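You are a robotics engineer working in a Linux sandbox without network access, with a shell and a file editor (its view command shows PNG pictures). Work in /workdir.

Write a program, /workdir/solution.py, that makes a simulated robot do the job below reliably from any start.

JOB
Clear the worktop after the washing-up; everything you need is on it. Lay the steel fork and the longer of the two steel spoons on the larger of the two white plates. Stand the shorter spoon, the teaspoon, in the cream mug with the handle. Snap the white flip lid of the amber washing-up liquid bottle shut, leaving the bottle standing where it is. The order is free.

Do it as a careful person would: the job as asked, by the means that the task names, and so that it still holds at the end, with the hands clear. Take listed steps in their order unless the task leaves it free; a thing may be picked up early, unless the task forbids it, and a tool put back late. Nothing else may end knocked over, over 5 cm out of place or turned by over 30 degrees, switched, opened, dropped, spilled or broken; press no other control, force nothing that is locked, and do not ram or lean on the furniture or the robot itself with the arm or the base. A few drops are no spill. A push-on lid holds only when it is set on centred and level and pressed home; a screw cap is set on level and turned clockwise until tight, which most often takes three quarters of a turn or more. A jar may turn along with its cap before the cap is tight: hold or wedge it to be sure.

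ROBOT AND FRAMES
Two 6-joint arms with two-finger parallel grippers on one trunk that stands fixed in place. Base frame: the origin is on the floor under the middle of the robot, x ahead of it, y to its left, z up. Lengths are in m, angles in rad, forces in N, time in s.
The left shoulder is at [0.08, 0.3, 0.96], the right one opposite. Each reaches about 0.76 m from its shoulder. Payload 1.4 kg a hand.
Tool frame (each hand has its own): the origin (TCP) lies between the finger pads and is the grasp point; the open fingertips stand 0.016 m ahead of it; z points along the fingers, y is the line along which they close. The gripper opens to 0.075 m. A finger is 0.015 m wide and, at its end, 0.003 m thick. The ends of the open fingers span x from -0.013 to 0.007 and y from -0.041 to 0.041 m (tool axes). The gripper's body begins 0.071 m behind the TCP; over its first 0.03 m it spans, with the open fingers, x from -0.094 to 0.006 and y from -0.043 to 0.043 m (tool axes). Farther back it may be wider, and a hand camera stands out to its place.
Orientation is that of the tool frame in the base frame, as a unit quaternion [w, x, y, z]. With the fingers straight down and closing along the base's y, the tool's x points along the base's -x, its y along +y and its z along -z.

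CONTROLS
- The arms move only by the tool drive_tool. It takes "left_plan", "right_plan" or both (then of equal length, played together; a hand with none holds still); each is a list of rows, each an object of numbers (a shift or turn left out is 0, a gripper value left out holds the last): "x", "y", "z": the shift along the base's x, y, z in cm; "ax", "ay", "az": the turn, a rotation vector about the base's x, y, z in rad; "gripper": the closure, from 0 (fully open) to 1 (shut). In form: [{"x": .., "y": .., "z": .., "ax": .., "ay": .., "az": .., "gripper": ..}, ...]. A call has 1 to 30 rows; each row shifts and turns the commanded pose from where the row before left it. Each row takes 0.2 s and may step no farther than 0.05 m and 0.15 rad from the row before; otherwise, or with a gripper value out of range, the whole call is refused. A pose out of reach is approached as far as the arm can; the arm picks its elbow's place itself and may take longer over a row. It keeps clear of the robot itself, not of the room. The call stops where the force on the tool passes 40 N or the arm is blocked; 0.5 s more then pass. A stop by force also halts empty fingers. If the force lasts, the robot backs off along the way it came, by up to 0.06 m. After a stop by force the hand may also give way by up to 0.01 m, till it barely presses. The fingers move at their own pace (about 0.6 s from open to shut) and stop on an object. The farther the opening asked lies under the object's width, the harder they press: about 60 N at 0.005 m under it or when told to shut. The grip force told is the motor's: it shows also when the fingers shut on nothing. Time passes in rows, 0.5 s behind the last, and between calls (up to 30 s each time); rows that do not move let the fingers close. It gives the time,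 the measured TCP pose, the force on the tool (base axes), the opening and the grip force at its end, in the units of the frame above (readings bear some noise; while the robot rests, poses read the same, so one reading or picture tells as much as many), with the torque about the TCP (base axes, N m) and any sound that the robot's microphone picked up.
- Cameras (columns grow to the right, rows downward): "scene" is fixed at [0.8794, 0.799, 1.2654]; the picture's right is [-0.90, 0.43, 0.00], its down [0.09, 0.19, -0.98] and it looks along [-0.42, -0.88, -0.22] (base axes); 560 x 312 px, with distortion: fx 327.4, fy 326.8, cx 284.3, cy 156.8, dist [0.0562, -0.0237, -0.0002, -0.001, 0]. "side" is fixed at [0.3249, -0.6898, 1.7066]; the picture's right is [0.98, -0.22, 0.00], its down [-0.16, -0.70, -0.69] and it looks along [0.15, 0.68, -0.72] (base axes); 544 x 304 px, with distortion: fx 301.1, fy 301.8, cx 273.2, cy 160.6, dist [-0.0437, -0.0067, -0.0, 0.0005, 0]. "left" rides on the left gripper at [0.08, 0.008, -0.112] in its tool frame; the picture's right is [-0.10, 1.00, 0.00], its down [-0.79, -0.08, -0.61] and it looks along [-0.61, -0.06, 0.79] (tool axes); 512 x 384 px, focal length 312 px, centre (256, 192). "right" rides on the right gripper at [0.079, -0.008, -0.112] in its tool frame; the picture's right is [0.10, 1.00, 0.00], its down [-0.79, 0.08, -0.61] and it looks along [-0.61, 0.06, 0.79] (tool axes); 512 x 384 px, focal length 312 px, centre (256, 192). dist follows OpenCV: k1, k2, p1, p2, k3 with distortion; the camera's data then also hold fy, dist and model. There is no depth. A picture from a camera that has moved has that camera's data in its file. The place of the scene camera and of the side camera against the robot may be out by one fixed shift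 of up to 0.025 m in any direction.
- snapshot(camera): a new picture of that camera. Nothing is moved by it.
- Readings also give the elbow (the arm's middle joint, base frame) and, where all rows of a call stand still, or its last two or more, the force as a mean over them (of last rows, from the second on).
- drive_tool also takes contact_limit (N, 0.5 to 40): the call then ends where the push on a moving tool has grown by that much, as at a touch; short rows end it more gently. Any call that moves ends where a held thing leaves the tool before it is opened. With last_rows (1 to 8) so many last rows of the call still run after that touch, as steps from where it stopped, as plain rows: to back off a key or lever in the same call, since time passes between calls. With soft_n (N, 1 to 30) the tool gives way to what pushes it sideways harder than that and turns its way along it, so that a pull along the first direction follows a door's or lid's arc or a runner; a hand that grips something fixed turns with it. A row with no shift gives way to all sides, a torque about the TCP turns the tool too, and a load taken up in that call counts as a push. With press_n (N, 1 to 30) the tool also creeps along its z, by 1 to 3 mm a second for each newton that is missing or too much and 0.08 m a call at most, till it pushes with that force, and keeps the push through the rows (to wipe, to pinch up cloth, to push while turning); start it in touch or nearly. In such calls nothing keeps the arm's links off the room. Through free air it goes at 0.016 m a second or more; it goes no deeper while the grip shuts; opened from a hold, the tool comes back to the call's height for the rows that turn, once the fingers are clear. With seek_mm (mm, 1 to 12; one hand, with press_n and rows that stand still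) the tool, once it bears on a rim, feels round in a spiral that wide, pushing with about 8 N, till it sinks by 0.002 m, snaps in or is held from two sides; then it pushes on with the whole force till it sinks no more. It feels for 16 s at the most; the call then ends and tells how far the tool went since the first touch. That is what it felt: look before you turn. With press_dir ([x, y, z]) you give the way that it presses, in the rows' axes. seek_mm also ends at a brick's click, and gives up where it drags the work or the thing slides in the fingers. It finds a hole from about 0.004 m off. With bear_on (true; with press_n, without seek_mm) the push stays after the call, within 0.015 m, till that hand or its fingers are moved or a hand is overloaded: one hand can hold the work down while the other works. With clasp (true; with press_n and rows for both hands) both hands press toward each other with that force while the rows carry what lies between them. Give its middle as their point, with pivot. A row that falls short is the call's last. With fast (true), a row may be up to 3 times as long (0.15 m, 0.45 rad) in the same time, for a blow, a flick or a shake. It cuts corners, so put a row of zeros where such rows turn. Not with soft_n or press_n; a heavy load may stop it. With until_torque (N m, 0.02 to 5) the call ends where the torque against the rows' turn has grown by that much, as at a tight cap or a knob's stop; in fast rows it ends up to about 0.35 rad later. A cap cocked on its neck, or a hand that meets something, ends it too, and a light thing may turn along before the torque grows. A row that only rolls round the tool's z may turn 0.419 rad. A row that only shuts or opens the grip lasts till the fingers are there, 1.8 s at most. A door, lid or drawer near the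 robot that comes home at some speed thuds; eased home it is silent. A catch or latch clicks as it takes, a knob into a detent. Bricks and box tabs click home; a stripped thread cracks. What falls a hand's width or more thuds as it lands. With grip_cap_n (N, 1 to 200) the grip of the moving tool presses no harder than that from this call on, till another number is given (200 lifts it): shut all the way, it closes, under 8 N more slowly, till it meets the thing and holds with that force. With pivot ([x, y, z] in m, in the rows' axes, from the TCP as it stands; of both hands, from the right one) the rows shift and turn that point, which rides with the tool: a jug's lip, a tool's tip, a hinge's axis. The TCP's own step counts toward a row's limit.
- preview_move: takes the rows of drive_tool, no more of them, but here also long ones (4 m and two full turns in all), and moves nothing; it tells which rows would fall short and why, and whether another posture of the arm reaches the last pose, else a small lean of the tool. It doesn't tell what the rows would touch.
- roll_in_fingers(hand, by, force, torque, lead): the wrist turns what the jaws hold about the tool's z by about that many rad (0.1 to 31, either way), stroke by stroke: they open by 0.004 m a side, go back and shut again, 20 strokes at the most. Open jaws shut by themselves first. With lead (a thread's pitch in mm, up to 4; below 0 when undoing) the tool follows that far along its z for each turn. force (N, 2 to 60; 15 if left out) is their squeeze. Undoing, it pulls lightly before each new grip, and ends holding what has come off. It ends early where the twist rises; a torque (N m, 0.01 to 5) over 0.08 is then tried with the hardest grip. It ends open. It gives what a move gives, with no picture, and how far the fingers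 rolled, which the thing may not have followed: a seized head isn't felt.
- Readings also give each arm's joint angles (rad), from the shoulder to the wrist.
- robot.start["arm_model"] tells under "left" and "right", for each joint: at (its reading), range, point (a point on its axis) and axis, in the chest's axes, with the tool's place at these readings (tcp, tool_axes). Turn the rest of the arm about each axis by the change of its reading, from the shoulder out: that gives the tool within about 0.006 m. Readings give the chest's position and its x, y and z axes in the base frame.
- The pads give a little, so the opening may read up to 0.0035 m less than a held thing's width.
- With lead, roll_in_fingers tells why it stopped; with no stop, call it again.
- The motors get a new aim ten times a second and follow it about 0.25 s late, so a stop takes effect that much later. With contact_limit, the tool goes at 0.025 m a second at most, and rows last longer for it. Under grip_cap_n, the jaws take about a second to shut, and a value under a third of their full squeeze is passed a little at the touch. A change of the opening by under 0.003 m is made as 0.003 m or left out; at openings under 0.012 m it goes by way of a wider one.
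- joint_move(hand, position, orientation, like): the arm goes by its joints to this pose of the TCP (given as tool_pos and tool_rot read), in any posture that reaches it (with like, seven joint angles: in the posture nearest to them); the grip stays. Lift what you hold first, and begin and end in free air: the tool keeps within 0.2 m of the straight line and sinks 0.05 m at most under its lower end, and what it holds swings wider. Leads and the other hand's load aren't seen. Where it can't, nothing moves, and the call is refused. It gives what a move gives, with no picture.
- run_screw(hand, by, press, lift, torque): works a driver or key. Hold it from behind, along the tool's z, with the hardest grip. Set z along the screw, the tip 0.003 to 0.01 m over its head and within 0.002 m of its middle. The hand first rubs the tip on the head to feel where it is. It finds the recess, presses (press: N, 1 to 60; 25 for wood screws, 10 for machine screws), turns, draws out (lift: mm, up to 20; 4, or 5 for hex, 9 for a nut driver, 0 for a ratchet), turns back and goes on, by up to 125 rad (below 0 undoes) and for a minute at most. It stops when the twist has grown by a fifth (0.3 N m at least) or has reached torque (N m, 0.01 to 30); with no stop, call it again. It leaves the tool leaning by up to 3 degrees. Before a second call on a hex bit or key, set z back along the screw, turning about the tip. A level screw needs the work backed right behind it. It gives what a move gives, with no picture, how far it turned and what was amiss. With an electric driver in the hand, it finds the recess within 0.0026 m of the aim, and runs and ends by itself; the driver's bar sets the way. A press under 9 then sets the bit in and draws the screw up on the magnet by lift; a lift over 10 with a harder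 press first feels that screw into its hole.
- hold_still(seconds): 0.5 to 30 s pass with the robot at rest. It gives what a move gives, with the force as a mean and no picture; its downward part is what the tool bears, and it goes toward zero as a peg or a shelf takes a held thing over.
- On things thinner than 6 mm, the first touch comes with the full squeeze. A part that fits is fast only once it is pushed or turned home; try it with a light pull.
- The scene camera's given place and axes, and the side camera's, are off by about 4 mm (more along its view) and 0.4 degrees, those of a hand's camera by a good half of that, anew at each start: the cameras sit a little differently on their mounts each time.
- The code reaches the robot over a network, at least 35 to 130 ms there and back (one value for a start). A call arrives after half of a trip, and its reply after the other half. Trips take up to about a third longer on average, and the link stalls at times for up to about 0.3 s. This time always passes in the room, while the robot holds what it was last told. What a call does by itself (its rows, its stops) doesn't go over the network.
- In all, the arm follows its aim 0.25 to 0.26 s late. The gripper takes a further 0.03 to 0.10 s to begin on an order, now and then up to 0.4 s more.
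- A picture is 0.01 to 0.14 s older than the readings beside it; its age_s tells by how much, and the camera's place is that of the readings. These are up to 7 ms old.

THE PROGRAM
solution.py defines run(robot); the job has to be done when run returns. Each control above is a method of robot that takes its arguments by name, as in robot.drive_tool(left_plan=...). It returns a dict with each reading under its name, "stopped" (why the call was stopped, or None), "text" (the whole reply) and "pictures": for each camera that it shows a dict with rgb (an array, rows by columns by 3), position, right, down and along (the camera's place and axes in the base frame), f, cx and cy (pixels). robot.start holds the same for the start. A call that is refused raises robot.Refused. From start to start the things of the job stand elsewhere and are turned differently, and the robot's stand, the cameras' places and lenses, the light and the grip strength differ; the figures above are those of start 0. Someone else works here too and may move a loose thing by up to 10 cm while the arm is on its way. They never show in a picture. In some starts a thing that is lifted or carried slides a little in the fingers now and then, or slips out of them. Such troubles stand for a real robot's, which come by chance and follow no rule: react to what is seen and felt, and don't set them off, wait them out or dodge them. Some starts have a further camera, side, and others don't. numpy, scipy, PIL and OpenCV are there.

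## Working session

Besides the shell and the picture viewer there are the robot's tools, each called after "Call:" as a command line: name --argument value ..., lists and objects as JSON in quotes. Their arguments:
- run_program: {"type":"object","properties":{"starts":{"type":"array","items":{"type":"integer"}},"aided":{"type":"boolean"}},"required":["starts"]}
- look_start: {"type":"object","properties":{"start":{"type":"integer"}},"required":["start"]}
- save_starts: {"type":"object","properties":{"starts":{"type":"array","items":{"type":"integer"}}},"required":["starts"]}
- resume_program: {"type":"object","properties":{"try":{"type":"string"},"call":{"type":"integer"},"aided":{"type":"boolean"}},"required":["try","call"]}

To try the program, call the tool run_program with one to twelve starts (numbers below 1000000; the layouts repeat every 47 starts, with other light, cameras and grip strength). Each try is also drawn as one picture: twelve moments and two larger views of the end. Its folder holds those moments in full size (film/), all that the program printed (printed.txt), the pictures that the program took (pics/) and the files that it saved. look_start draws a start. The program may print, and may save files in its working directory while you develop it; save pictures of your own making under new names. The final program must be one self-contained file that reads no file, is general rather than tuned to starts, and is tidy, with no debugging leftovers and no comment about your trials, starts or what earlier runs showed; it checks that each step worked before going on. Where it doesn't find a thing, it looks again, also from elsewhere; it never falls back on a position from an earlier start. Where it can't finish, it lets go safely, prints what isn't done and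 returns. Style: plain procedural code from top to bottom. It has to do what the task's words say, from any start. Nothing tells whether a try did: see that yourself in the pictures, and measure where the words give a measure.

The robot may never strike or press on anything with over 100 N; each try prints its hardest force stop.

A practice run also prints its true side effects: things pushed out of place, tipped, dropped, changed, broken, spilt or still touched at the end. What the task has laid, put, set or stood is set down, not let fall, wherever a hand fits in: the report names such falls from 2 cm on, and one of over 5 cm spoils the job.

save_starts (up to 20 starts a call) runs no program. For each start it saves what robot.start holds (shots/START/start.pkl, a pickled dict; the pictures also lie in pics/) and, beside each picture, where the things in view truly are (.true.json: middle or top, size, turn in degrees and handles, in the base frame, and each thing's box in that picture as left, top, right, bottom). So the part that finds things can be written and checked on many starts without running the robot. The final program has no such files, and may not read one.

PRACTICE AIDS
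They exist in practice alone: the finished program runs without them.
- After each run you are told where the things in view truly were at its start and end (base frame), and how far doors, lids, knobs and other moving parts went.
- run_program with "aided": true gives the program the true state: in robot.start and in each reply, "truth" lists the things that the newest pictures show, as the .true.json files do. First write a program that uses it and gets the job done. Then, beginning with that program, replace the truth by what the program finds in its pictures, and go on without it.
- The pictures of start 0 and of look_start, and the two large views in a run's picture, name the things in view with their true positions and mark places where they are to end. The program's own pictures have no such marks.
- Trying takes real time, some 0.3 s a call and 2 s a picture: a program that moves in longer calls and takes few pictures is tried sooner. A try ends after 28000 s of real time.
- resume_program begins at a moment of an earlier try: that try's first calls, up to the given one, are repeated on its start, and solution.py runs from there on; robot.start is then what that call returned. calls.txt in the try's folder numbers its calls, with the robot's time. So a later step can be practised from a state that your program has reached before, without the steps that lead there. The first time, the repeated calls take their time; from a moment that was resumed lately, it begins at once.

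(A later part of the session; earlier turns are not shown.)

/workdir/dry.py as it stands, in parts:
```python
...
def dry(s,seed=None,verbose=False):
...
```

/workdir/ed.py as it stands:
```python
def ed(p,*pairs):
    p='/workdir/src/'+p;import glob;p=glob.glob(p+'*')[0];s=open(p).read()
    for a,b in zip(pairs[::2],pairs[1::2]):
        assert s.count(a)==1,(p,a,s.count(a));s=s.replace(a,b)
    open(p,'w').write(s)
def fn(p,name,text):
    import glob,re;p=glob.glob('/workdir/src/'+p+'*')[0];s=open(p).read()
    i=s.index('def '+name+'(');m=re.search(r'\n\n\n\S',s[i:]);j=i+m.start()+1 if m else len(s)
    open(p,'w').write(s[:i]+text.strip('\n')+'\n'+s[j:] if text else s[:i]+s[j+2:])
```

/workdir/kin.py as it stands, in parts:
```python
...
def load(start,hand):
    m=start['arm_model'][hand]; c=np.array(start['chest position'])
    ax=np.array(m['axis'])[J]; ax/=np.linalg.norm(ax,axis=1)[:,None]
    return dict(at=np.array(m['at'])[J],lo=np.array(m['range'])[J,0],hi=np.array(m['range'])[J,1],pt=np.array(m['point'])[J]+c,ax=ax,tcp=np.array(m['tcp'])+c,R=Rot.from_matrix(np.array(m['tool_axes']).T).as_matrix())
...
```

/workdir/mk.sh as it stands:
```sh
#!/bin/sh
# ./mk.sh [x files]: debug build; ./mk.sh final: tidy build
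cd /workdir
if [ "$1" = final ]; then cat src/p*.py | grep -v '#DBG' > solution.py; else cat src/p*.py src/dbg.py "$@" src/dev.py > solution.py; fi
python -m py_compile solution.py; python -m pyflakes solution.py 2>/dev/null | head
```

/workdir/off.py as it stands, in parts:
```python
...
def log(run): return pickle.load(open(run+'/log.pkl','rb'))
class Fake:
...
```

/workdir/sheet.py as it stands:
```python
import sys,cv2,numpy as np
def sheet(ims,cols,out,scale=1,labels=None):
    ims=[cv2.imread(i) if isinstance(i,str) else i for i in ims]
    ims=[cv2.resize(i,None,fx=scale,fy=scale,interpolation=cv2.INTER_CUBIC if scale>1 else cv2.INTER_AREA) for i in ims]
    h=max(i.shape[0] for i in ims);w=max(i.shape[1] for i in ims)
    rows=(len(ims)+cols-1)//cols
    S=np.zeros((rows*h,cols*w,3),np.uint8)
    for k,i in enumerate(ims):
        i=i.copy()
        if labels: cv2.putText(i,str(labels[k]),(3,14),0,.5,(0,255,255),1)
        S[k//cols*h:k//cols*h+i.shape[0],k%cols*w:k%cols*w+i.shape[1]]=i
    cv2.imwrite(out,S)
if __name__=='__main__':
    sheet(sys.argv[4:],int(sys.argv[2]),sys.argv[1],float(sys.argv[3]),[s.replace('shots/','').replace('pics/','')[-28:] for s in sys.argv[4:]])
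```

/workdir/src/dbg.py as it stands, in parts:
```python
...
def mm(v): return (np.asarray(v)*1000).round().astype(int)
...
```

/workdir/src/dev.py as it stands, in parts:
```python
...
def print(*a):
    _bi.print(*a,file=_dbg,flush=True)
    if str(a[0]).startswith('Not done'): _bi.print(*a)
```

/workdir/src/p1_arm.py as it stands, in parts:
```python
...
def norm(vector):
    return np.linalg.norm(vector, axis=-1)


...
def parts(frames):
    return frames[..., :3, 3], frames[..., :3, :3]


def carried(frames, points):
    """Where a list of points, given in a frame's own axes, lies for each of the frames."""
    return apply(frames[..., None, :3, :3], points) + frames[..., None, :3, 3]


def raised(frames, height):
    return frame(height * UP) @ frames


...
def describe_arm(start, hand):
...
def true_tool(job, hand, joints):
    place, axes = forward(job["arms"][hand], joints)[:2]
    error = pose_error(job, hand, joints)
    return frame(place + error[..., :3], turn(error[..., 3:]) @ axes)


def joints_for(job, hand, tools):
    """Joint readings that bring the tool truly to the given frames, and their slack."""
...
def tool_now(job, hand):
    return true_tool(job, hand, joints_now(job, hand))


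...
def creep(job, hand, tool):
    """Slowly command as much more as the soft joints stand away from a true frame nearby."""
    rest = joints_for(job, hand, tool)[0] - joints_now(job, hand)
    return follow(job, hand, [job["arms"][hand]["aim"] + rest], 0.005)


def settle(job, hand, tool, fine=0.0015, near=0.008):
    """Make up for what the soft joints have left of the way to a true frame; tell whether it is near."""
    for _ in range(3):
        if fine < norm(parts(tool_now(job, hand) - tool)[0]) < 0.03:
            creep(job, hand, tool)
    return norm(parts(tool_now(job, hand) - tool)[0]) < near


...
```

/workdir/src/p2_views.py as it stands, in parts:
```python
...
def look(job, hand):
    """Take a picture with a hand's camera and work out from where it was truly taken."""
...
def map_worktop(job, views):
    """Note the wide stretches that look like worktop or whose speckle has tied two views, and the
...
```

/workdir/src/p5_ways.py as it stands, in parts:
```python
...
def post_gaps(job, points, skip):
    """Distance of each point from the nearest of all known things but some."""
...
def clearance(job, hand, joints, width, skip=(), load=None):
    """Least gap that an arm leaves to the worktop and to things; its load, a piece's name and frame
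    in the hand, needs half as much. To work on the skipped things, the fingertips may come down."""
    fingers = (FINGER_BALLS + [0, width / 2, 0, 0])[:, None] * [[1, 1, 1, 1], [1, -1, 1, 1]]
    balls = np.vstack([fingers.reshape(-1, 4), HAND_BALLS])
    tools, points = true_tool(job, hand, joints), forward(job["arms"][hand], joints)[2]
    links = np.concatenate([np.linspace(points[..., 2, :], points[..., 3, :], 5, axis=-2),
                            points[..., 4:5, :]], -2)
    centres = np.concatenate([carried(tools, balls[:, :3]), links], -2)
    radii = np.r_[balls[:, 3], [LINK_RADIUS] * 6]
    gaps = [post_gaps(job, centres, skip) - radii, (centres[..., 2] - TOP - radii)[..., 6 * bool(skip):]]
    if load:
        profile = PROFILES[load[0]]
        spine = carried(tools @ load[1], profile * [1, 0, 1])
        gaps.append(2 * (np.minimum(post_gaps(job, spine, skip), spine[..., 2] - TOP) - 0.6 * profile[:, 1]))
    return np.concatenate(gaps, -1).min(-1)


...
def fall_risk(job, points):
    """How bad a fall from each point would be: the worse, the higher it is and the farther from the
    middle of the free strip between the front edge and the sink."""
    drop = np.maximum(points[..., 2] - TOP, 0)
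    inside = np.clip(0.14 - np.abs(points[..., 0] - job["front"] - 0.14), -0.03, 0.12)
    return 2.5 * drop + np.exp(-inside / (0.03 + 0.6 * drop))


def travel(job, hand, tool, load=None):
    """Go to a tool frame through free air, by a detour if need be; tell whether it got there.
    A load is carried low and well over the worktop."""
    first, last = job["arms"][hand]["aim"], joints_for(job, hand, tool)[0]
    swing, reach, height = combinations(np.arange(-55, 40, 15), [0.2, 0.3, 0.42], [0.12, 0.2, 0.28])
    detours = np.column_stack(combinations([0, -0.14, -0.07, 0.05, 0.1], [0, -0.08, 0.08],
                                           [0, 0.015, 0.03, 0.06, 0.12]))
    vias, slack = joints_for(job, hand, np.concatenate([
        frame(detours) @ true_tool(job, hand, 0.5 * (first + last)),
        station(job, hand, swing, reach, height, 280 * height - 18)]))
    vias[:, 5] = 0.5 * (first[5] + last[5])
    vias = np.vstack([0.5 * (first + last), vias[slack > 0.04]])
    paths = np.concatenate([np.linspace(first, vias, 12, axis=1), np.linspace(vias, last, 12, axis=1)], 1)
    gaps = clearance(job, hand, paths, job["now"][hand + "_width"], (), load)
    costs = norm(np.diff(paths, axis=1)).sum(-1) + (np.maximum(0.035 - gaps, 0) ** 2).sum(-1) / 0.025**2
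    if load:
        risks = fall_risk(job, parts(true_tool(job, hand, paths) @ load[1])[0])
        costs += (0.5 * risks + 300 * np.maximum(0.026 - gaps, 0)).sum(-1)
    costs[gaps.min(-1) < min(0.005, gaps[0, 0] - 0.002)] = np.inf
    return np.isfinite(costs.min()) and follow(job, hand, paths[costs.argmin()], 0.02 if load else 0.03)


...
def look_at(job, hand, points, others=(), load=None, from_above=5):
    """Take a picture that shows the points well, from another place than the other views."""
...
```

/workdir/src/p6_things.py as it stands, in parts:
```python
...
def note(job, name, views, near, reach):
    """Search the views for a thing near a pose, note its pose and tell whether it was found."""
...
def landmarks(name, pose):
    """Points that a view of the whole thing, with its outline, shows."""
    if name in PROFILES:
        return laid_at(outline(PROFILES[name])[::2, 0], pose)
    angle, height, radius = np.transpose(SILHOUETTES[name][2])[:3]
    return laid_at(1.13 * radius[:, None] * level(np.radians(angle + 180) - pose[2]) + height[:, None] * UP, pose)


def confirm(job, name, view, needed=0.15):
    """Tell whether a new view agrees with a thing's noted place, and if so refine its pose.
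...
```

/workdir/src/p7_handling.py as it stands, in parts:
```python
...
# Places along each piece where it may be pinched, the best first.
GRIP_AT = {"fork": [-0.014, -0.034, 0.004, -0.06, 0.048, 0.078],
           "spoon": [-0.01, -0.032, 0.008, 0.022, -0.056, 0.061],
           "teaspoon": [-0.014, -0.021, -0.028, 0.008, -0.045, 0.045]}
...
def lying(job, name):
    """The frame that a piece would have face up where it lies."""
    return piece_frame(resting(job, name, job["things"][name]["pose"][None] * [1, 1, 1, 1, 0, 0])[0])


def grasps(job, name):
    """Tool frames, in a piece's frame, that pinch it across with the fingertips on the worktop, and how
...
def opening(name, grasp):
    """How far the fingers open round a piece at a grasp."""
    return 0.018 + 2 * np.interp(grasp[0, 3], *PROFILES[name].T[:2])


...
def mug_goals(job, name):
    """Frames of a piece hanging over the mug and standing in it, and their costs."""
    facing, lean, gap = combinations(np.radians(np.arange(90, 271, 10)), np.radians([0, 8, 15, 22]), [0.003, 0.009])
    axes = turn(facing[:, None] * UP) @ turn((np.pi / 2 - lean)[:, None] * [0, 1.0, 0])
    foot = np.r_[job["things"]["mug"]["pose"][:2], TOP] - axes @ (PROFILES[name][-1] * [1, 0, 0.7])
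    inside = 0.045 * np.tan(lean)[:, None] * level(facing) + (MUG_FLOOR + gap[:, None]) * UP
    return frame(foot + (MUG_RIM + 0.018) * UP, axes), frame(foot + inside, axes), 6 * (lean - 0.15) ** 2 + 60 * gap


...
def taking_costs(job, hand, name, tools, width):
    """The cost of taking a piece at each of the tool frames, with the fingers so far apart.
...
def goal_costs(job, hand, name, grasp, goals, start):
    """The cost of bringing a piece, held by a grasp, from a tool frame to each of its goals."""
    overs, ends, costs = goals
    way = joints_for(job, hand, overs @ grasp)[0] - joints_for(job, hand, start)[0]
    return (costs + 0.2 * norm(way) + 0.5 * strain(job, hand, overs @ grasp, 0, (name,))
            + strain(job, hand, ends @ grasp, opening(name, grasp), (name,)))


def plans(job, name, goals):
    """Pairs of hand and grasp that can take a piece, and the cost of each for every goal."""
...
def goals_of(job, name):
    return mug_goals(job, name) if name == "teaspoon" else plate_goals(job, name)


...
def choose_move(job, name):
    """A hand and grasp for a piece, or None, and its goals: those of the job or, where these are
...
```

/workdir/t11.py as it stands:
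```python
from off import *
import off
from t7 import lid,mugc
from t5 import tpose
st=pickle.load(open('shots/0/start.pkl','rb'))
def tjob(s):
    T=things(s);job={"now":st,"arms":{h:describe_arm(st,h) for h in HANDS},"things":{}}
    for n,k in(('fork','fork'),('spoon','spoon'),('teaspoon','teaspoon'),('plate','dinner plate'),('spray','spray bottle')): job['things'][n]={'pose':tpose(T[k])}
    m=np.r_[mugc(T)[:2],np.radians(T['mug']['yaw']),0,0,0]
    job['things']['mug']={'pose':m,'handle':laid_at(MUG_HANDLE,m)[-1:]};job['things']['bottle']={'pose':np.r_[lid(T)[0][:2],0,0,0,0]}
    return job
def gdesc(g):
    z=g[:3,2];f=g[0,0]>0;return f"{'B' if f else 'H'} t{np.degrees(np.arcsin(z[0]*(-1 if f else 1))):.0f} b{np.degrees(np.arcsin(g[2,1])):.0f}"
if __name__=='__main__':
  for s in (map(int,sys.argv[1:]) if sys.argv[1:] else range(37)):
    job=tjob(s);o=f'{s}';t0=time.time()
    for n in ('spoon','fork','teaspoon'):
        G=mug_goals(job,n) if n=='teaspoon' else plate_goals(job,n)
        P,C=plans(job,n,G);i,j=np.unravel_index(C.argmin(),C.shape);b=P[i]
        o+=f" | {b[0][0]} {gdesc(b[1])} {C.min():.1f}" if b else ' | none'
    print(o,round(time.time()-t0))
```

Call:
resume_program --try "021_start70" --call 124 --aided true

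```text
start 70: the program ran to its end; ended at 256 s after 3 calls; force stops 0; side effects: none; picture: runs/027_start70/film.png
truly, at the start (base frame, m): fork middle [0.662, 0.439, 0.911], turned -5.0 degrees; dinner plate middle [0.529, 0.181, 0.912], turned 171.0 degrees; spoon middle [0.444, 0.495, 0.909], turned -108.0 degrees; teaspoon middle [0.614, -0.054, 0.908], turned -178.0 degrees; mug top [0.55, -0.22, 0.907], turned 115.0 degrees; flip lid of the washing-up liquid middle [0.757, 0.144, 1.113], turned to 70.0 degrees (shut 0.0, open 150.0); mug middle [0.542, -0.204, 0.947], turned 115.0 degrees; spray bottle middle [0.55, 0.653, 1.035], turned -90.0 degrees
truly, at the end (base frame, m): fork middle [0.73, 0.461, 0.911], turned -11.0 degrees; dinner plate middle [0.529, 0.181, 0.912], turned 171.0 degrees; spoon middle [0.444, 0.495, 0.909], turned -108.0 degrees; teaspoon middle [0.614, -0.054, 0.908], turned -178.0 degrees; mug top [0.55, -0.22, 0.907], turned 115.0 degrees; flip lid of the washing-up liquid middle [0.764, 0.158, 1.101], turned to -0.0 degrees (shut 0.0, open 150.0); top drawer unit drawer middle [0.725, 0.44, 0.777], slid to 0.0 (shut 0.0, open 0.665); side plate middle [0.76, 0.605, 0.91], turned -90.0 degrees; sponge middle [0.76, 0.29, 0.916]; spray bottle middle [0.55, 0.653, 1.035], turned -90.0 degrees; second drawer unit drawer middle [0.725, 0.44, 0.633], slid to 0.0 (shut 0.0, open 0.665); funnel middle [0.93, 0.3, 0.962], turned -60.0 degrees; spray bottle trigger middle [0.55, 0.689, 1.125], turned to -0.0 degrees (shut 0.0, open 20.0); washing-up liquid middle [0.764, 0.157, 0.997], turned 150.0 degrees; measuring beaker middle [0.9, 0.185, 0.953], turned -90.0 degrees; washing-up liquid cap middle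 [0.764, 0.157, 1.091], turned 150.0 degrees
truly, parts that move: flip lid of the washing-up liquid turns from 0 (shut) to 150 (open) degrees: 70 at the start, -0 to 70 on the way, -0 at the end; spray bottle trigger turns from 0 (shut) to 20 (open) degrees: -0 at the start, -0 to -0 on the way, -0 at the end; middle cupboard drawer slides from 0 (shut) to 665 (open) mm: 0 at the start, 0 to 0 on the way, 0 at the end; tank lid turns from 0 (shut) to 160 (open) degrees: 141.2 at the start, 141.2 to 141.2 on the way, 141.2 at the end; top drawer unit drawer slides from 0 (shut) to 665 (open) mm: 0 at the start, 0 to 0 on the way, 0 at the end; second drawer unit drawer slides from 0 (shut) to 665 (open) mm: 0 at the start, 0 to 0 on the way, 0 at the end
left [0.6732, 0.4744, 0.932] [-0.269, 0.969, 0.0, 0.775, 0.586, 1.48, -0.49] [-10.5, -2.2, 0.0] 0.029 [0.2889, 0.3629, 1.1101]
right [0.2262, -0.4137, 1.0477] [-0.597, -0.363, 0.0, 1.84, 1.332, 1.576, 0.007] [0.7, -0.2, -0.1] 0.0 [-0.0011, -0.259, 1.2069]
stopped None None
fork [0.73, 0.461, 0.911] -11.0 0
teaspoon [0.614, -0.054, 0.908] -178.0 1
mug None 115.0 None
```

```bash
cd /workdir && cat runs/021_start70/pics/147_left.json; echo; cat t39.py; sed -n 136,165p runs/021_start70/calls.txt | awk '{printf "%s:%s:%s ", $1,$2,substr($4,1,1)}'; grep -n "DBG" src/p5_ways.py src/p7_handling.py src/p1_arm.py | cut -c1-190
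```

```text
{"position": [0.5207, 0.493, 0.9676], "right": [0.2068, 0.9166, 0.3423], "down": [0.1007, -0.3679, 0.9244], "along": [0.9732, -0.1567, -0.1684], "f": 311.7, "cx": 256.0, "cy": 192.0, "age_s": 0.037}
# carried paths in dry runs: distance behind the front edge and height at 1/4, 1/2, 3/4 of the way, least gap
import off,dry
from off import *
FO=off.follow;out=[]
def follow(job,hand,postures,step):
    f=sys._getframe(1)
    if f.f_code.co_name=='travel' and f.f_locals['load']:
        load=f.f_locals['load'];m=parts(true_tool(job,hand,postures)@load[1])[0][[0,4,8,12,18]];g=clearance(job,hand,postures,.007,(),load)
        out.append(f"{load[0][0]} m{mm(m[:,0]-job['front'])//10} h{mm(m[:,2]-TOP)//10} g{mm(g[0])},{mm(g[2:-2].min())}".replace('[ ','[').replace('  ',' '))
    return FO(job,hand,postures,step)
off.follow=follow
def one(s):
    out.clear();o=dry.dry(s);return f"{s}: "+' | '.join(out)+(' '+o if 'NO' in o else '')
if __name__=='__main__':
    from multiprocessing import Pool
    for o in Pool(2).imap(one,map(int,sys.argv[1:])): print(o,flush=True)
136:285.6:d 137:288.9:d 138:290.4:d 139:290.5:s 140:292.2:d 141:294.0:d 142:295.4:d 143:296.6:d 144:297.8:d 145:297.8:s 146:300.0:d 147:301.1:d 148:302.3:d 149:304.5:d 150:305.7:d 151:306.7:d 152:309.1:d 153:309.2:s 154:311.5:d 155:311.6:s 156:314.0:d 157:314.1:s 158:330.0:d 159:330.1:s 160:332.6:d 161:332.7:s 162:335.6:d 163:335.7:s 164:344.0:d 165:347.2:d src/p7_handling.py:182:            st(job, hand, "drawn", tool)  #DBG
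src/p7_handling.py:193:    st(job, hand, "hover", backed(tool, hover))  #DBG
src/p7_handling.py:201:        st(job, hand, "near", backed(tool, 0.02))  #DBG
src/p7_handling.py:203:        st(job, hand, "down", tool)  #DBG
src/p7_handling.py:205:            st(job, hand, "lifted", raised(tool, CARRY)); inhand(job, hand, name, grasp)  #DBG
src/p7_handling.py:207:    st(job, hand, "MISSED", tool)  #DBG
src/p7_handling.py:221:        st(job, hand, "over", over); inhand(job, hand, name, grasp)  #DBG
src/p7_handling.py:225:            st(job, hand, "low", low); inhand(job, hand, name, grasp)  #DBG
src/p7_handling.py:240:    st(job, hand, "end", end)  #DBG
src/p7_handling.py:260:            print("in mug", round(float(score), 2), top, len(job["views"])); tr(job, "teaspoon")  #DBG
src/p7_handling.py:280:            print("== NO PLAN", name)  #DBG
src/p7_handling.py:284:        print("==", name, hand, gdesc(grasp), target)  #DBG
```

```bash
cd /workdir && ./mk.sh && export OMP_NUM_THREADS=1 OPENBLAS_NUM_THREADS=1 && cat > t40.py <<'E'
# rebuild the job of a final-build run from its pics
from off import *
import json
def frompics(run,ref,upto,widths={}):
    L=log(ref);r=Fake();r.start=L[0][2]
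    job={"robot": r, "now": dict(r.start), "views": [], "ties": [], "things":{}, "missed":[], "doubted":[], "arms": {h: describe_arm(r.start, h) for h in HANDS},"to do":list(PROFILES)}
    for f in sorted(glob.glob(run+'/pics/*.png')):
        k,h=os.path.basename(f)[:-4].split('_');k=int(k)
        if k==0 or k>upto: continue
        p=json.load(open(f[:-4]+'.json'));p={a:np.array(b) for a,b in p.items()};p['rgb']=cv2.imread(f)[...,::-1]
        r.o={'pictures':{h:p}};job['now'][h+'_width']=widths.get(k,0);look(job,h)['call']=k
        if len(job['views'])==12: map_worktop(job,job['views'])
    job['robot']=None
    for v in job['views']: del v['speckle'];v['derived']={}
    return job
if __name__=='__main__':
    W={k:.075 for k in (97,117,143,165,196,234,269)};W.update({k:.028 for k in (101,124,147,171,200,240,275)})
    for u in (147,275):
        job=frompics('runs/021_start70','runs/022_start70',u,W);pickle.dump(job,open(f'runs/021_start70/job{u}.pkl','wb'))
E
time python t40.py && cat > t41.py <<'E'
from off import *
job=pickle.load(open('runs/021_start70/job147.pkl','rb'))
j=np.array([-0.269, 0.969, 0.775, 0.586, 1.48, -0.49]);t=true_tool(job,'left',j)
print('tips at down',mm(carried(t,FINGERTIP+np.array([[0,-.0145,0],[0,0,0],[0,.0145,0]]))-[0,0,TOP]));print(t)
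V=job['views'];v=V[-1];t=true_tool(job,'left',v['joints']);print('tips near',mm(carried(t,FINGERTIP+np.array([[0,-.0145,0],[0,0,0],[0,.0145,0]]))-[0,0,TOP]))
print([ (a,b,len(p)) for a,b,p,o in job['ties'] if a>=len(V)-2])
note(job,'fork',V[-5:],np.array([.73,.46,0,0,0,0]),.1)
print(np.radians(-11))
E
python t41.py; grep -h -A1 "  down" runs/01[6-9]_*/dbg.txt runs/02[02]_*/dbg.txt | grep -v '^--' | paste - - | awk '{k=($0 ~ /MISSED/)?"miss":($0 ~ /!!/)?"slip":"ok"; c[$4" "k]++} END{for(x in c) print x, c[x]}' | sort -n | tr '\n' ';'
```

```text
tips at down [[683 461   3]
 [686 475   7]
 [689 489  11]]
[[-0.703  0.199  0.683  0.676]
 [ 0.327  0.943  0.063  0.473]
 [-0.631  0.267 -0.728  0.92 ]
 [ 0.     0.     0.     1.   ]]
tips near [[663 459  12]
 [666 473  16]
 [669 487  20]]
[(31, np.int64(26), 31), (31, np.int64(28), 31), (31, np.int64(23), 31), (31, np.int64(24), 28), (32, np.int64(29), 13), (32, np.int64(27), 13), (32, np.int64(26), 12), (32, np.int64(31), 10)]
note fork [ 0.735  0.46  -0.21   0.     0.     0.   ] 0.85 v28+5
-0.19198621771937624
-1 ok 2;0 ok 6;1 ok 12;2 ok 30;2 slip 2;3 miss 1;3 ok 21;3 slip 2;4 miss 2;4 ok 28;4 slip 1;5 miss 4;5 ok 14;6 miss 1;6 ok 16;7 miss 3;7 ok 6;8 miss 2;8 ok 8;9 miss 2;9 ok 2;10 miss 1;10 ok 1;12 miss 1;13 miss 5;14 miss 2;
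real	0m20.492s
user	0m20.546s
sys	0m0.421s
```

```bash
cd /workdir && cat > t42.py <<'E'
import glob,re,numpy as np,sys
rows=[]
for f in sorted(sum([glob.glob(f'runs/{int(n):03d}_*/dbg.txt') for n in sys.argv[1:]],[])):
    L=open(f).read().split('\n');g=None
    for i,l in enumerate(L):
        if l.startswith('=='): g=l
        if l.startswith('  down'):
            nxt=' '.join(L[i+1:i+4]);o='slip' if 'held thing' in nxt and 'MISSED' in nxt else 'miss' if 'MISSED' in L[i+1] else 'ok'
            w=re.search(r'lifted.* w ([\d.]+)',nxt);m=re.search(r'== (\w+) (\w+) (\w) t(-?\d+) b(-?\d+) s(-?\d+)',g)
            z=int(l.split()[3]);F=[float(x) for x in re.search(r'F \[(.*?)\]',l)[1].replace('.',' ').split()];W=float(l.split()[-2]);b=abs(int(m[5]))
            rows.append((f.split('/')[1],m[1][:4],m[3],int(m[4]),b,int(m[6]),round(z-W*500*np.sin(np.radians(b))),F[2],o,float(w[1])*1000 if w else 0))
for r in rows:
    if r[8]!='ok' or r[9]<4.5: print(*r)
for b in (0,4,9,15,22):
    R=[r for r in rows if abs(r[4]-b)<=2]
    if R: print('bank',b,len(R),'good',sum(r[8]=='ok' and r[9]>=4.5 for r in R),'thin',sum(r[8]=='ok' and r[9]<4.5 for r in R),'low tip',np.percentile([r[6] for r in R],[10,50,90]),'Fz',np.percentile([r[7] for r in R],[10,50,90]))
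E
python t42.py 17 18 19 20 22
```

```text
Traceback (most recent call last):
  File "/workdir/t42.py", line 9, in <module>
    w=re.search(r'lifted.* w ([\d.]+)',nxt);m=re.search(r'== (\w+) (\w+) (\w) t(-?\d+) b(-?\d+) s(-?\d+)',g)
                                              ~~~~~~~~~^^^^^^^^^^^^^^^^^^^^^^^^^^^^^^^^^^^^^^^^^^^^^^^^^^^^^
TypeError: expected string or bytes-like object, got 'NoneType'
```

```bash
cd /workdir && sed -i "s/if l.startswith('=='): g=l/if '== ' in l: g=l/; s/if l.startswith('  down'):/if l.startswith('  down') and g:/" t42.py && python t42.py 17 18 19 20 22
```

```text
017_start31 fork B 20 0 -14 3 2.0 slip 0
017_start34 spoo B 20 4 -11 1 4.0 slip 0
017_start35 teas B -10 0 -17 7 8.0 ok 1.7
018_start54 spoo B 30 4 -10 1 4.0 slip 0
019_start114 fork H 40 9 -15 2 2.0 ok 0.0
019_start114 teas H -10 4 -11 3 9.0 ok 0.0
019_start114 fork H 30 22 4 2 3.0 ok 2.0
019_start68 teas B 10 0 -28 2 6.0 ok 0.0
019_start69 teas B -20 0 -26 8 9.0 ok 0.0
020_start114 fork H 20 4 -14 1 3.0 slip 0
020_start48 fork B 0 22 2 1 4.0 ok 2.0
020_start51 spoo B 30 9 6 4 2.0 ok 1.5
020_start51 teas B 20 0 -13 9 1.0 ok 1.5
020_start51 teas B -10 0 -25 3 2.0 ok 1.5
022_start70 teas B 40 9 8 4 -1.0 ok 1.8
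bank 0 63 good 57 thin 5 low tip [0.2 2.  6. ] Fz [1. 5. 8.]
bank 4 31 good 27 thin 1 low tip [1. 3. 5.] Fz [ 3.  6. 10.]
bank 9 17 good 14 thin 3 low tip [-0.4  2.   4.4] Fz [2.  5.  8.4]
bank 15 8 good 8 thin 0 low tip [1.4 3.5 6.3] Fz [3.7 6.  8.3]
bank 22 2 good 0 thin 2 low tip [1.1 1.5 1.9] Fz [3.1 3.5 3.9]
```

```bash
cd /workdir && export OMP_NUM_THREADS=1 OPENBLAS_NUM_THREADS=1 && cat > t43.py <<'E'
from off import *
job=pickle.load(open('runs/021_start70/job147.pkl','rb'));V=job['views']
for n in SOLIDS: note(job,n,V[:12],*ANYWHERE)
note(job,'spoon',V[:12],*ANYWHERE)
for P in ([.735,.46,-.21,0,0,0],[.743,.485,-.49,0,0,0]):
    job['things']['fork']={'pose':np.array(P),'views':[]}
    ch,aw=grasps(job,'fork');piece=lying(job,'fork')
    tk=np.concatenate([taking_costs(job,'left','fork',piece@s,opening('fork',s.mean(0))) for s in np.split(ch,6)])
    J,sl=joints_for(job,'left',piece@ch)
    for k in np.argsort(aw+tk)[:6]: print(gdesc(ch[k]),aw[k].round(2),tk[k].round(2),J[k],sl[k].round(2))
    for k in np.argsort(aw):
        if gdesc(ch[k]).startswith(('H t40 b0','H t40 b-9','H t40 b9')) and ch[k][0,3]<-.01: print('   ',gdesc(ch[k]),aw[k].round(2),tk[k].round(2),J[k],sl[k].round(2),mm(clearance(job,'left',J[k][None],.028,('fork',))))
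print(job['arms']['left']['range'])
E
python t43.py
```

```text
note plate [0.532 0.181 0.    0.    0.    0.   ] 0.67 v21+12
note mug [ 0.549 -0.22   0.     0.     0.     0.   ] 0.65 v21+12
note bottle [0.765 0.157 2.728 0.    0.    0.   ] 0.54 v21+12
note spray [ 0.56   0.654 -1.571  0.     0.     0.   ] 0.9 v21+12
note spoon [ 0.448  0.496  4.419 -0.     0.     0.028] 0.72 v21+12
H t40 b15 s-67 19.25 0.83 [-0.268  0.941  0.84   0.566  1.481 -0.488] 0.28
H t40 b22 s-67 20.83 0.81 [-0.237  0.87   1.005  0.422  1.583 -0.539] 0.36
B t40 b-15 s81 22.4 inf [-0.104  1.369  0.24   2.1    2.002  3.097] -1.04
B t40 b-9 s81 6.89 inf [-0.124  1.367  0.24   2.106  1.934  3.017] -0.96
B t40 b-4 s80 5.49 inf [-0.14   1.368  0.24   2.115  1.878  2.951] -0.89
B t40 b0 s79 5.22 inf [-0.153  1.37   0.24   2.124  1.834  2.899] -0.84
    H t40 b0 s-15 0.92 inf [-0.292  1.26   0.24   0.943  1.287 -0.358] -0.02 [10]
    H t40 b0 s-37 1.56 inf [-0.31   1.249  0.24   0.959  1.276 -0.373] -0.02 [15]
    H t40 b9 s-15 1.68 inf [-0.255  1.259  0.24   0.886  1.419 -0.416] -0.02 [14]
    H t40 b-9 s-15 1.68 inf [-0.328  1.267  0.24   0.996  1.154 -0.306] -0.02 [5]
    H t40 b0 s-65 2.93 inf [-0.335  1.234  0.24   0.981  1.262 -0.395] -0.02 [22]
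    H t40 b-9 s-37 3.02 inf [-0.347  1.257  0.24   1.014  1.144 -0.325] -0.02 [10]
    H t40 b9 s-37 3.02 inf [-0.272  1.247  0.24   0.9    1.408 -0.429] -0.02 [20]
    H t40 b9 s-66 18.37 inf [-0.295  1.031  0.651  0.71   1.394 -0.448] 0.18 [24]
    H t40 b-9 s-66 18.37 inf [-0.375  1.242  0.24   1.04   1.13  -0.351] -0.02 [17]
H t-30 b-22 s-9 14.41 inf [-0.212  1.417  0.24   2.056  1.68  -0.738] -0.52
H t-30 b-15 s-9 2.92 inf [-0.198  1.406  0.24   1.997  1.75  -0.673] -0.46
H t-30 b-9 s-9 1.36 inf [-0.186  1.398  0.24   1.948  1.813 -0.62 ] -0.41
H t-30 b-4 s-9 0.78 inf [-0.175  1.393  0.24   1.909  1.868 -0.578] -0.37
H t-30 b0 s-10 0.6 inf [-0.166  1.389  0.24   1.878  1.914 -0.545] -0.34
H t-30 b4 s-9 0.78 inf [-0.157  1.387  0.24   1.849  1.961 -0.512] -0.31
    H t40 b0 s-15 0.92 inf [-0.357  1.272  0.24   1.059  1.101 -0.674] -0.02 [-1]
    H t40 b0 s-37 1.56 inf [-0.383  1.265  0.24   1.079  1.088 -0.701] -0.02 [2]
    H t40 b9 s-15 1.68 inf [-0.33   1.268  0.24   0.962  1.204 -0.711] -0.02 [6]
    H t40 b-9 s-15 1.68 inf [-0.383  1.281  0.24   1.156  0.998 -0.649] -0.02 [-8]
    H t40 b0 s-65 2.93 inf [-0.42   1.255  0.24   1.108  1.071 -0.738] -0.02 [6]
    H t40 b-9 s-37 3.02 inf [-0.41   1.274  0.24   1.18   0.988 -0.679] -0.02 [-5]
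    H t40 b9 s-37 3.02 inf [-0.357  1.26   0.24   0.98   1.189 -0.735] -0.02 [10]
    H t40 b9 s-66 18.37 inf [-0.394  1.248  0.24   1.005  1.169 -0.768] -0.02 [13]
    H t40 b-9 s-66 18.37 inf [-0.446  1.266  0.24   1.213  0.975 -0.722] -0.02 [-1]
[[-2.583  3.019]
 [-0.9    2.059]
 [ 0.035  3.054]
 [-1.536  1.536]
 [ 0.035  3.107]
 [-2.059  2.059]]
```

```bash
cd /workdir && export OMP_NUM_THREADS=1 OPENBLAS_NUM_THREADS=1 && cat > t44.py <<'E'
import off
from off import *
def state():
    f='runs/021_start70/state.pkl'
    if os.path.exists(f): return pickle.load(open(f,'rb'))
    job=pickle.load(open('runs/021_start70/job275.pkl','rb'));V=job['views']
    for n in SOLIDS: note(job,n,V[:12],*ANYWHERE)
    confirm(job,'mug',V[-3])
    note(job,'teaspoon',V[-6:],np.array([.46,-.06,0,0,0,0]),.1)
    for v in V: v['derived']={}
    pickle.dump(job,open(f,'wb'));return job
if __name__=='__main__':
    job=state()
    (hand,grasp),goals,target=choose_move(job,'teaspoon');print(hand,gdesc(grasp),target)
    pairs,tot=plans(job,'teaspoon',goals_of(job,'teaspoon'));hand,grasp=pairs[tot.min(-1).argmin()];print(tot.min(),hand,gdesc(grasp));goals=goals_of(job,'teaspoon')
    start=raised(lying(job,'teaspoon')@grasp,CARRY);del job['things']['teaspoon']
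    c=goal_costs(job,hand,'teaspoon',grasp,goals,start);over=goals[0][c.argmin()]@grasp;load=('teaspoon',np.linalg.inv(grasp))
    print('over joints',*joints_for(job,hand,over))
    for j in ([0.813, 0.906, 0.571, 0.253, 1.681, 0.099],[0.86, 0.937, 0.567, 0.192, 1.688, 0.056]):
        t=true_tool(job,hand,np.array(j));print('err',mm((t-over)[:3,3]),'piece',(t@load[1])[:3,3])
    job['now'][hand+'_width']=.0063
    def follow(job,hand,post,step):
        P=np.concatenate(np.linspace(post[:-1],post[1:],10,axis=1));g=clearance(job,hand,P,.0063,(),load);p=parts(true_tool(job,hand,P))[0]
        print('length',norm(np.diff(p,axis=0)).sum().round(2),'coarse gap',mm(clearance(job,hand,post,.0063,(),load).min()),'dense gap',mm(g.min()),'mid',p[len(p)//2]);job['arms'][hand]['aim']=post[-1];return True
    off.follow=follow;off.look=lambda j,h:None
    job['arms'][hand]['aim']=joints_for(job,hand,start)[0];t0=time.time();travel(job,hand,over,load);print(time.time()-t0)
    look_at(job,hand,landmarks('mug',job['things']['mug']['pose']),load=load)
E
python t44.py
```

```text
note plate [0.531 0.181 0.    0.    0.    0.   ] 0.7 v48+12
note mug [ 0.549 -0.22   0.     0.     0.     0.   ] 0.66 v48+12
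note bottle [0.764 0.158 2.728 0.    0.    0.   ] 0.56 v48+12
note spray [ 0.557  0.654 -1.571  0.     0.     0.   ] 0.89 v48+12
  confirm mug v59 [-1  0  0] seen 1.0 score 0.91
note teaspoon [ 0.464 -0.059  4.495 -0.     0.     0.088] 0.81 v54+6
left B t-10 b-4 s-25 mug
5.972263406673326 left B t-10 b-4 s-25
over joints [0.858 0.923 0.563 0.196 1.685 0.058] 0.13657280342190317
err [16 25 -5] piece [ 0.568 -0.199  1.078]
err [  1  -2 -10] piece [ 0.554 -0.227  1.073]
length 1.18 coarse gap 36 dense gap 16 mid [0.487 0.415 1.025]
0.10138797760009766
length 0.99 coarse gap 40 dense gap 13 mid [0.479 0.336 1.02 ]
```

```bash
cd /workdir && export OMP_NUM_THREADS=1 OPENBLAS_NUM_THREADS=1 && cat dry.py | head -60 && cat > t45.py <<'E'
# all travels of dry runs: dense gaps, lengths, risks
import off,dry
from off import *
FO=off.follow;out=[]
def follow(job,hand,post,step):
    f=sys._getframe(1)
    if f.f_code.co_name=='travel':
        load=f.f_locals['load'];P=np.concatenate(np.linspace(post[:-1],post[1:],240//len(post),axis=1));g=clearance(job,hand,P,job['now'][hand+'_width'],(),load);T=true_tool(job,hand,P);p=parts(T)[0];d=norm(np.gradient(p,axis=0))
        out.append((load[0] if load else '-',g.min(),min(g[0],g[-1]),d.sum(),norm(p[0]-p[-1]),(fall_risk(job,parts(T@load[1])[0])*norm(np.gradient(P,axis=0))).sum() if load else 0))
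    return FO(job,hand,post,step)
off.follow=follow
def one(s):
    out.clear();o=dry.dry(s);return s,list(out),o
if __name__=='__main__':
    from multiprocessing import Pool
    R=Pool(2).map(one,range(37),1)
    for s,o,t in R:
        if 'NO' in t: print(s,t)
    print('moves',sum(x[0]!='-' for s,o,t in R for x in o))
    for k in ('-','fork','spoon','teaspoon'):
        A=np.array([x[1:]+(s,) for s,o,t in R for x in o if x[0]==k]);dip=A[A[:,0]<A[:,1]-.002]
        print(k,len(A),'dips',mm(np.sort(dip[:,0])[:12]),'extra length',mm(np.percentile(A[:,2]-A[:,3],[50,90,100])),'risk',np.percentile(A[:,4],[50,90,100]))
E
time python t45.py
```

```text
# dry.py [-r] layouts: control flow + planning with perfect kinematics and stubbed vision; -r = random extra shifts of the pieces
import off
from off import *
from t11 import tjob
import builtins
def dry(s,seed=None,verbose=False):
    W=tjob(s)['things'];T=things(s);from t7 import lid
    start=pickle.load(open(f'shots/{s}/start.pkl','rb'));out=[];edge=W['spray']['pose'][0]-.13;J={}
    if seed is not None:
        rng=np.random.default_rng(seed*100+s)
        for n in PROFILES:
            for _ in range(200):
                p=W[n]['pose']+np.r_[rng.uniform(.04,.1)*level(np.float64(rng.uniform(0,6.3)))[:2],rng.uniform(-.6,.6),0,0,0];pts=laid_at(surround(n,.005),p)
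                if pts[:,0].min()>edge and (pts[:,0]<edge+np.where(pts[:,1]<W['spray']['pose'][1]-.45,.22,.27)).all() and crowding({'things':W},n,piece_frame(p[None]),(n,))[0]<2.5: W[n]['pose']=p;break
    P0={n:W[n]['pose'][:3].round(2).tolist() for n in PROFILES}
    class R:
        Refused=KeyError;held=None;lid=70;truth={};log=[0]
        def __init__(r): r.start=start;r.s={k:v for k,v in start.items()}
        def drive_tool(r,**k):
            (key,rows),=[(a,b) for a,b in k.items() if 'plan' in a];h=key[:-5];p,a=read_pose(r.s,h);r.s=dict(r.s,stopped=None,heard=None);arm=J['arms'][h] if J else None
            for w in rows:
                d=np.array([w.get(c,0) for c in 'xyz'])/100;t=np.array([w.get(c,0) for c in('ax','ay','az')]);assert norm(d)<=.05 and norm(t)<=.15
                p=p+d;a=turn(t)@a
                if arm and inverse(arm,p,a)[1]<-.01: out.append('LIMIT');verbose and builtins.print('LIMIT',[sys._getframe(i).f_code.co_name for i in(3,4,5)],*inverse(arm,p,a))
                if 'gripper' in w:
                    assert 0<=w['gripper']<=1
                    wd=(1-w['gripper'])*.075
                    if wd>.005 and r.held:
                        f=frame(p,a)@r.held[1];n=r.held[0];r.held=None
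                        if abs(f[2,0])>.7: W.pop(n)
                        else: W[n]['pose']=resting({'things':W},n,flat_poses(f[None,:2,3],[heading(f[:3,0])]))[0]
                    if wd==0 and not r.held and r.s[h+'_width']>0:
                        for n in PROFILES.keys()&W.keys():
                            q=carried(np.linalg.inv(piece_frame(W[n]['pose']))@frame(p,a),FINGERTIP[None])[0]
                            if abs(q[0])<.097 and abs(q[1])<.012 and q[2]<.006: r.held=n,np.linalg.inv(backed(frame(p,a),.006))@piece_frame(W[n]['pose'])
                    r.s[h+'_width']=.007 if r.held and wd==0 else wd
            cap=np.r_[W['bottle']['pose'][:2],TOP+CAP_TOP]
            if r.lid and norm(carried(frame(p,a),PAD[None])[0]-cap-.004*UP)<.012 and carried(frame(p,a),PAD[None])[0,2]<cap[2]+.009: r.lid=0;r.s['heard']='click'
            r.s[h+'_tool_pos']=p;r.s[h+'_tool_rot']=Rotation.from_matrix(a).as_quat()[[3,0,1,2]];return r.s
    r=R()
    def look(job,hand):
        J.update(job);arm=job['arms'][hand];t=tool_now(job,hand)
        v={'hand':hand,'rgb':np.zeros((290,512,3),np.uint8),'f':312.,'centre':np.float32([256,192]),'place':carried(t,arm['camera'][None])[0],'axes':t[:3,:3]@arm['camera_axes']};job['views'].append(v);return v
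    def note(job,n,views,*a):
        if n in W: job['things'][n]=dict(W[n],views=[]);return True
    g=map_points(TOP,.025).reshape(-1,3);g=g[(g[:,0]>edge+.015)&(g[:,0]<edge+np.where(g[:,1]<W['spray']['pose'][1]-.55,.2,.24))]
    def travel(job,hand,tool,load=None):
        ok=TR(job,hand,tool,load)
        if not ok: out.append('NOWAY:'+sys._getframe(1).f_code.co_name)
        return ok
    def pr(*a):
        if verbose: builtins.print(*a)
        if a[0]=='==': out.append(f'{a[1][:2]} {a[2][0]} {a[3]} {str(a[4])[0]};')
        if str(a[0]).startswith('Not'): out.append(' '.join(a).upper())
    vars(off).update(look=look,note=note,confirm=lambda *a:True,find_piece=lambda j,v,n,*a:(W[n]['pose'],1),map_worktop=lambda job,v:job.update(front=edge-.01),find_solid=lambda v,n,*a:(W[n]['pose'],1),print=pr,travel=travel,
        on_worktop=lambda job,p,m:((p[...,0]>edge+.015)&(p[...,0]<edge+.225)&(ground(job,p)==0)),
        find_leaning_handle=lambda v,m:(np.r_[m[0]+.045,m[1],1.02],float('teaspoon' not in W)),cap_shift=lambda *a:(np.zeros(3),1),read_lid=lambda *a:(lid(T)[1],np.radians(r.lid),1))
    off.run(r);o=' '.join(dict.fromkeys(out) if 'LIMIT' in out else out);return o+(str(P0) if 'NOT' in o and seed is not None else '')
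TR=off.travel
if __name__=='__main__':
moves 118
- 1762 dips [29 29 31 32 32 32 32 32 32 32 32 32] extra length [  4  47 196] risk [0. 0. 0.]
fork 37 dips [26 28 28 28 29 29 29 29 29 29 30 30] extra length [ 9 35 70] risk [0.347 0.639 0.935]
spoon 37 dips [26 26 26 27 27 27 27 27 28 28 28 28] extra length [ 9 24 48] risk [0.383 0.697 0.929]
teaspoon 44 dips [15 18 22 23 24 24 24 25 25 26 26 26] extra length [ 80 142 413] risk [1.685 1.996 2.195]
real	2m25.474s
user	4m41.754s
sys	0m0.990s
```

```bash
cd /workdir && export OMP_NUM_THREADS=1 OPENBLAS_NUM_THREADS=1 && cat > e60.py <<'E'
from ed import *
ed('p5','''    paths = np.concatenate([np.linspace(first, vias, 12, axis=1), np.linspace(vias, last, 12, axis=1)], 1)
    gaps = clearance(job, hand, paths, job["now"][hand + "_width"], (), load)
    costs = norm(np.diff(paths, axis=1)).sum(-1) + (np.maximum(0.035 - gaps, 0) ** 2).sum(-1) / 0.025**2
    if load:
        risks = fall_risk(job, parts(true_tool(job, hand, paths) @ load[1])[0])
        costs += (0.5 * risks + 300 * np.maximum(0.026 - gaps, 0)).sum(-1)
''','''    paths = np.concatenate([np.linspace(first, vias, 25, axis=1), np.linspace(vias, last, 25, axis=1)], 1)
    gaps = clearance(job, hand, paths, job["now"][hand + "_width"], (), load)
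    dangers = (np.maximum(0.035 - gaps, 0) / 0.025) ** 2
    if load:
        risks = fall_risk(job, parts(true_tool(job, hand, paths) @ load[1])[0])
        dangers += 0.5 * risks + 300 * np.maximum(0.026 - gaps, 0)
    costs = (norm(np.gradient(paths, axis=1)) * (1 + 20 * dangers)).sum(-1)
''','''    """Least gap that an arm leaves to the worktop and to things; its load, a piece's name and frame
    in the hand, needs half as much. To work on the skipped things, the fingertips may come down."""
''','''    """Least gap that an arm leaves to the worktop and to things; its load, a piece's name and frame
    in the hand, needs only a share of that. To work on the skipped things, the fingertips may come down."""
''','''        gaps.append(2 * (np.minimum(post_gaps(job, spine, skip), spine[..., 2] - TOP) - 0.6 * profile[:, 1]))
''','''        free = np.minimum(post_gaps(job, spine, skip), spine[..., 2] - TOP) - 0.6 * profile[:, 1]
        gaps.append(free / (0.8 if load[0] == "teaspoon" else 0.5))
''')
ed('p7','(MUG_RIM + 0.018)','(MUG_RIM + 0.03)','''GRIP_AT = {"fork": [-0.014, -0.034, 0.004, -0.06, 0.048, 0.078],
           "spoon": [-0.01, -0.032, 0.008, 0.022, -0.056, 0.061],''','''GRIP_AT = {"fork": [-0.014, -0.034, 0.004, -0.06, -0.083, 0.048, 0.078],
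           "spoon": [-0.01, -0.032, 0.008, 0.022, -0.056, -0.08, 0.061],''')
fn('p1','settle','''def settle(job, hand, tool, fine=0.0015, near=0.008):
    """Make up for what the soft joints have left of the way to a true frame; tell whether it is near."""
    for enough in (fine, fine, fine, near, near):
        if enough < norm(parts(tool_now(job, hand) - tool)[0]) < 0.03:
            creep(job, hand, tool)
    return norm(parts(tool_now(job, hand) - tool)[0]) < near
''')
E
python e60.py && ./mk.sh && time python t45.py; sed -n 186,245p src/p7_handling.py
```

```text
moves 118
- 1762 dips [29 30 31 32 32 32 32 32 32 33 33 33] extra length [  4  49 235] risk [0. 0. 0.]
fork 37 dips [25 27 28 29 29 30 30 30 30 30 30 31] extra length [ 8 18 69] risk [0.311 0.595 0.893]
spoon 37 dips [25 27 27 27 27 27 27 28 28 28 28 28] extra length [11 18 43] risk [0.384 0.664 0.931]
teaspoon 44 dips [21 23 24 24 25 25 25 26 26 26 27 27] extra length [ 51 115 405] risk [1.606 1.959 2.28 ]
def pick_up(job, hand, name, grasp):
    """Pinch a piece and lift it; tell whether it is in the hand."""
    tool = lying(job, name) @ grasp
    hover = HOVERS[hover_costs(job, hand, tool[None]).argmin()]
    set_width(job, hand, 0)
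    if not travel(job, hand, backed(tool, hover)):
        return False
    st(job, hand, "hover", backed(tool, hover))  #DBG
    set_width(job, hand, FULL_WIDTH)
    if not still_there(job, hand, name):
        return False
    tool = lying(job, name) @ grasp
    set_width(job, hand, opening(name, grasp))
    if (move_to(job, hand, backed(tool, 0.02)) and settle(job, hand, backed(tool, 0.02))
            and still_there(job, hand, name)):
        st(job, hand, "near", backed(tool, 0.02))  #DBG
        shift(job, hand, 0.026 * tool[:3, 2])
        st(job, hand, "down", tool)  #DBG
        if holding(job, hand) and lift(job, hand, name, tool) and holding(job, hand):
            st(job, hand, "lifted", raised(tool, CARRY)); inhand(job, hand, name, grasp)  #DBG
            return True
    st(job, hand, "MISSED", tool)  #DBG
    withdraw(job, hand, tool, opening(name, grasp))
    return False


def deliver(job, hand, name, grasp, goals, target):
    """Carry the piece in the hand to the best of its goals and set it down there, or else back where it
    lay. The plate or mug that is the target is looked at on the way. Return where the piece was let go."""
    load, origin = (name, np.linalg.inv(grasp)), lying(job, name) @ grasp
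    del job["things"][name]
    for attempt in range(5):
        costs = goal_costs(job, hand, name, grasp, goals, tool_now(job, hand))
        over, end = goals[0][costs.argmin()] @ grasp, goals[1][costs.argmin()] @ grasp
        there = np.isfinite(costs.min()) and travel(job, hand, over, load) and settle(job, hand, over)
        st(job, hand, "over", over); inhand(job, hand, name, grasp)  #DBG
        if there and (not target or still_there(job, hand, target)) and holding(job, hand):
            low = raised(end, 0.006)
            there = move_to(job, hand, low, 0.01) and settle(job, hand, low, near=0.014)
            st(job, hand, "low", low); inhand(job, hand, name, grasp)  #DBG
            if there and (not target or still_there(job, hand, target)):
                shift(job, hand, -0.006 * UP)
                break
            move_to(job, hand, over, 0.01)
        if not holding(job, hand):
            return pose_under(tool_now(job, hand) @ load[1])
        if target and attempt < 3 and check_place(job, hand, target, load):
            goals = goals_of(job, name)
        else:
            goals, target = worktop_goals(job, name, parts(origin)[0]), None
    else:
        end = origin
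        travel(job, hand, raised(end, CARRY), load)
        move_to(job, hand, end, 0.008)
    st(job, hand, "end", end)  #DBG
    withdraw(job, hand, end, opening(name, grasp))
    return pose_under(end @ load[1])


def on_plate(job, name):
real	2m49.587s
user	5m30.622s
sys	0m1.858s
```

```bash
cd /workdir && for f in runs/01[7-9]_*/dbg.txt runs/02[02]_*/dbg.txt; do awk -v f=$f '/== teaspoon.* mug/{g=$4" "$5} /  over/{o=1;next} /inhand/{next} o&&/confirm mug/{n=split($0,a," "); printf "%s %s/%s; ", g, a[n-2], a[n]} {o=0}' $f; done; echo; grep -h "^note mug" runs/01[5-9]_*/dbg.txt runs/02[02]_*/dbg.txt | grep -v "v0+" | head; grep -l "^note mug.* v[1-9]" runs/0*/dbg.txt;  grep -l "^note plate.* v[1-9]" runs/0*/dbg.txt; grep -l "^note bottle.* v[1-9]" runs/0*/dbg.txt
```

```text
B t-10 0.0/0.0; B t10 0.0/0.0; B t-10 0.0/0.0; H t30 0.0/0.0; H t30 0.0/0.0; B t-10 0.0/0.0; B t-10 0.0/0.0; B t-10 0.0/0.0; B t-10 0.0/0.0; B t-10 0.0/0.0; B t10 0.0/0.0; B t-0 0.0/0.0; B t-10 0.0/0.0; H t40 0.08/0.0; B t-20 1.0/0.81; B t-20 0.0/0.0; B t-10 0.0/0.0; B t-0 0.0/0.0; B t-20 0.0/0.0; B t-0 0.0/0.0; H t30 0.0/0.0; B t-10 0.0/0.0; B t-10 0.0/0.0; B t10 0.0/0.0; H t30 0.0/0.0; B t-10 0.0/0.0; B t-10 0.0/0.0; H t40 0.08/0.0; B t-10 0.0/0.0; B t-10 0.0/0.0; B t10 0.0/0.0; B t-10 0.0/0.0; B t-0 0.0/0.0; B t10 0.0/0.0; B t10 0.0/0.0; B t-20 0.0/0.0; 
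runs/011_start23/dbg.txt
runs/015_start11/dbg.txt
```

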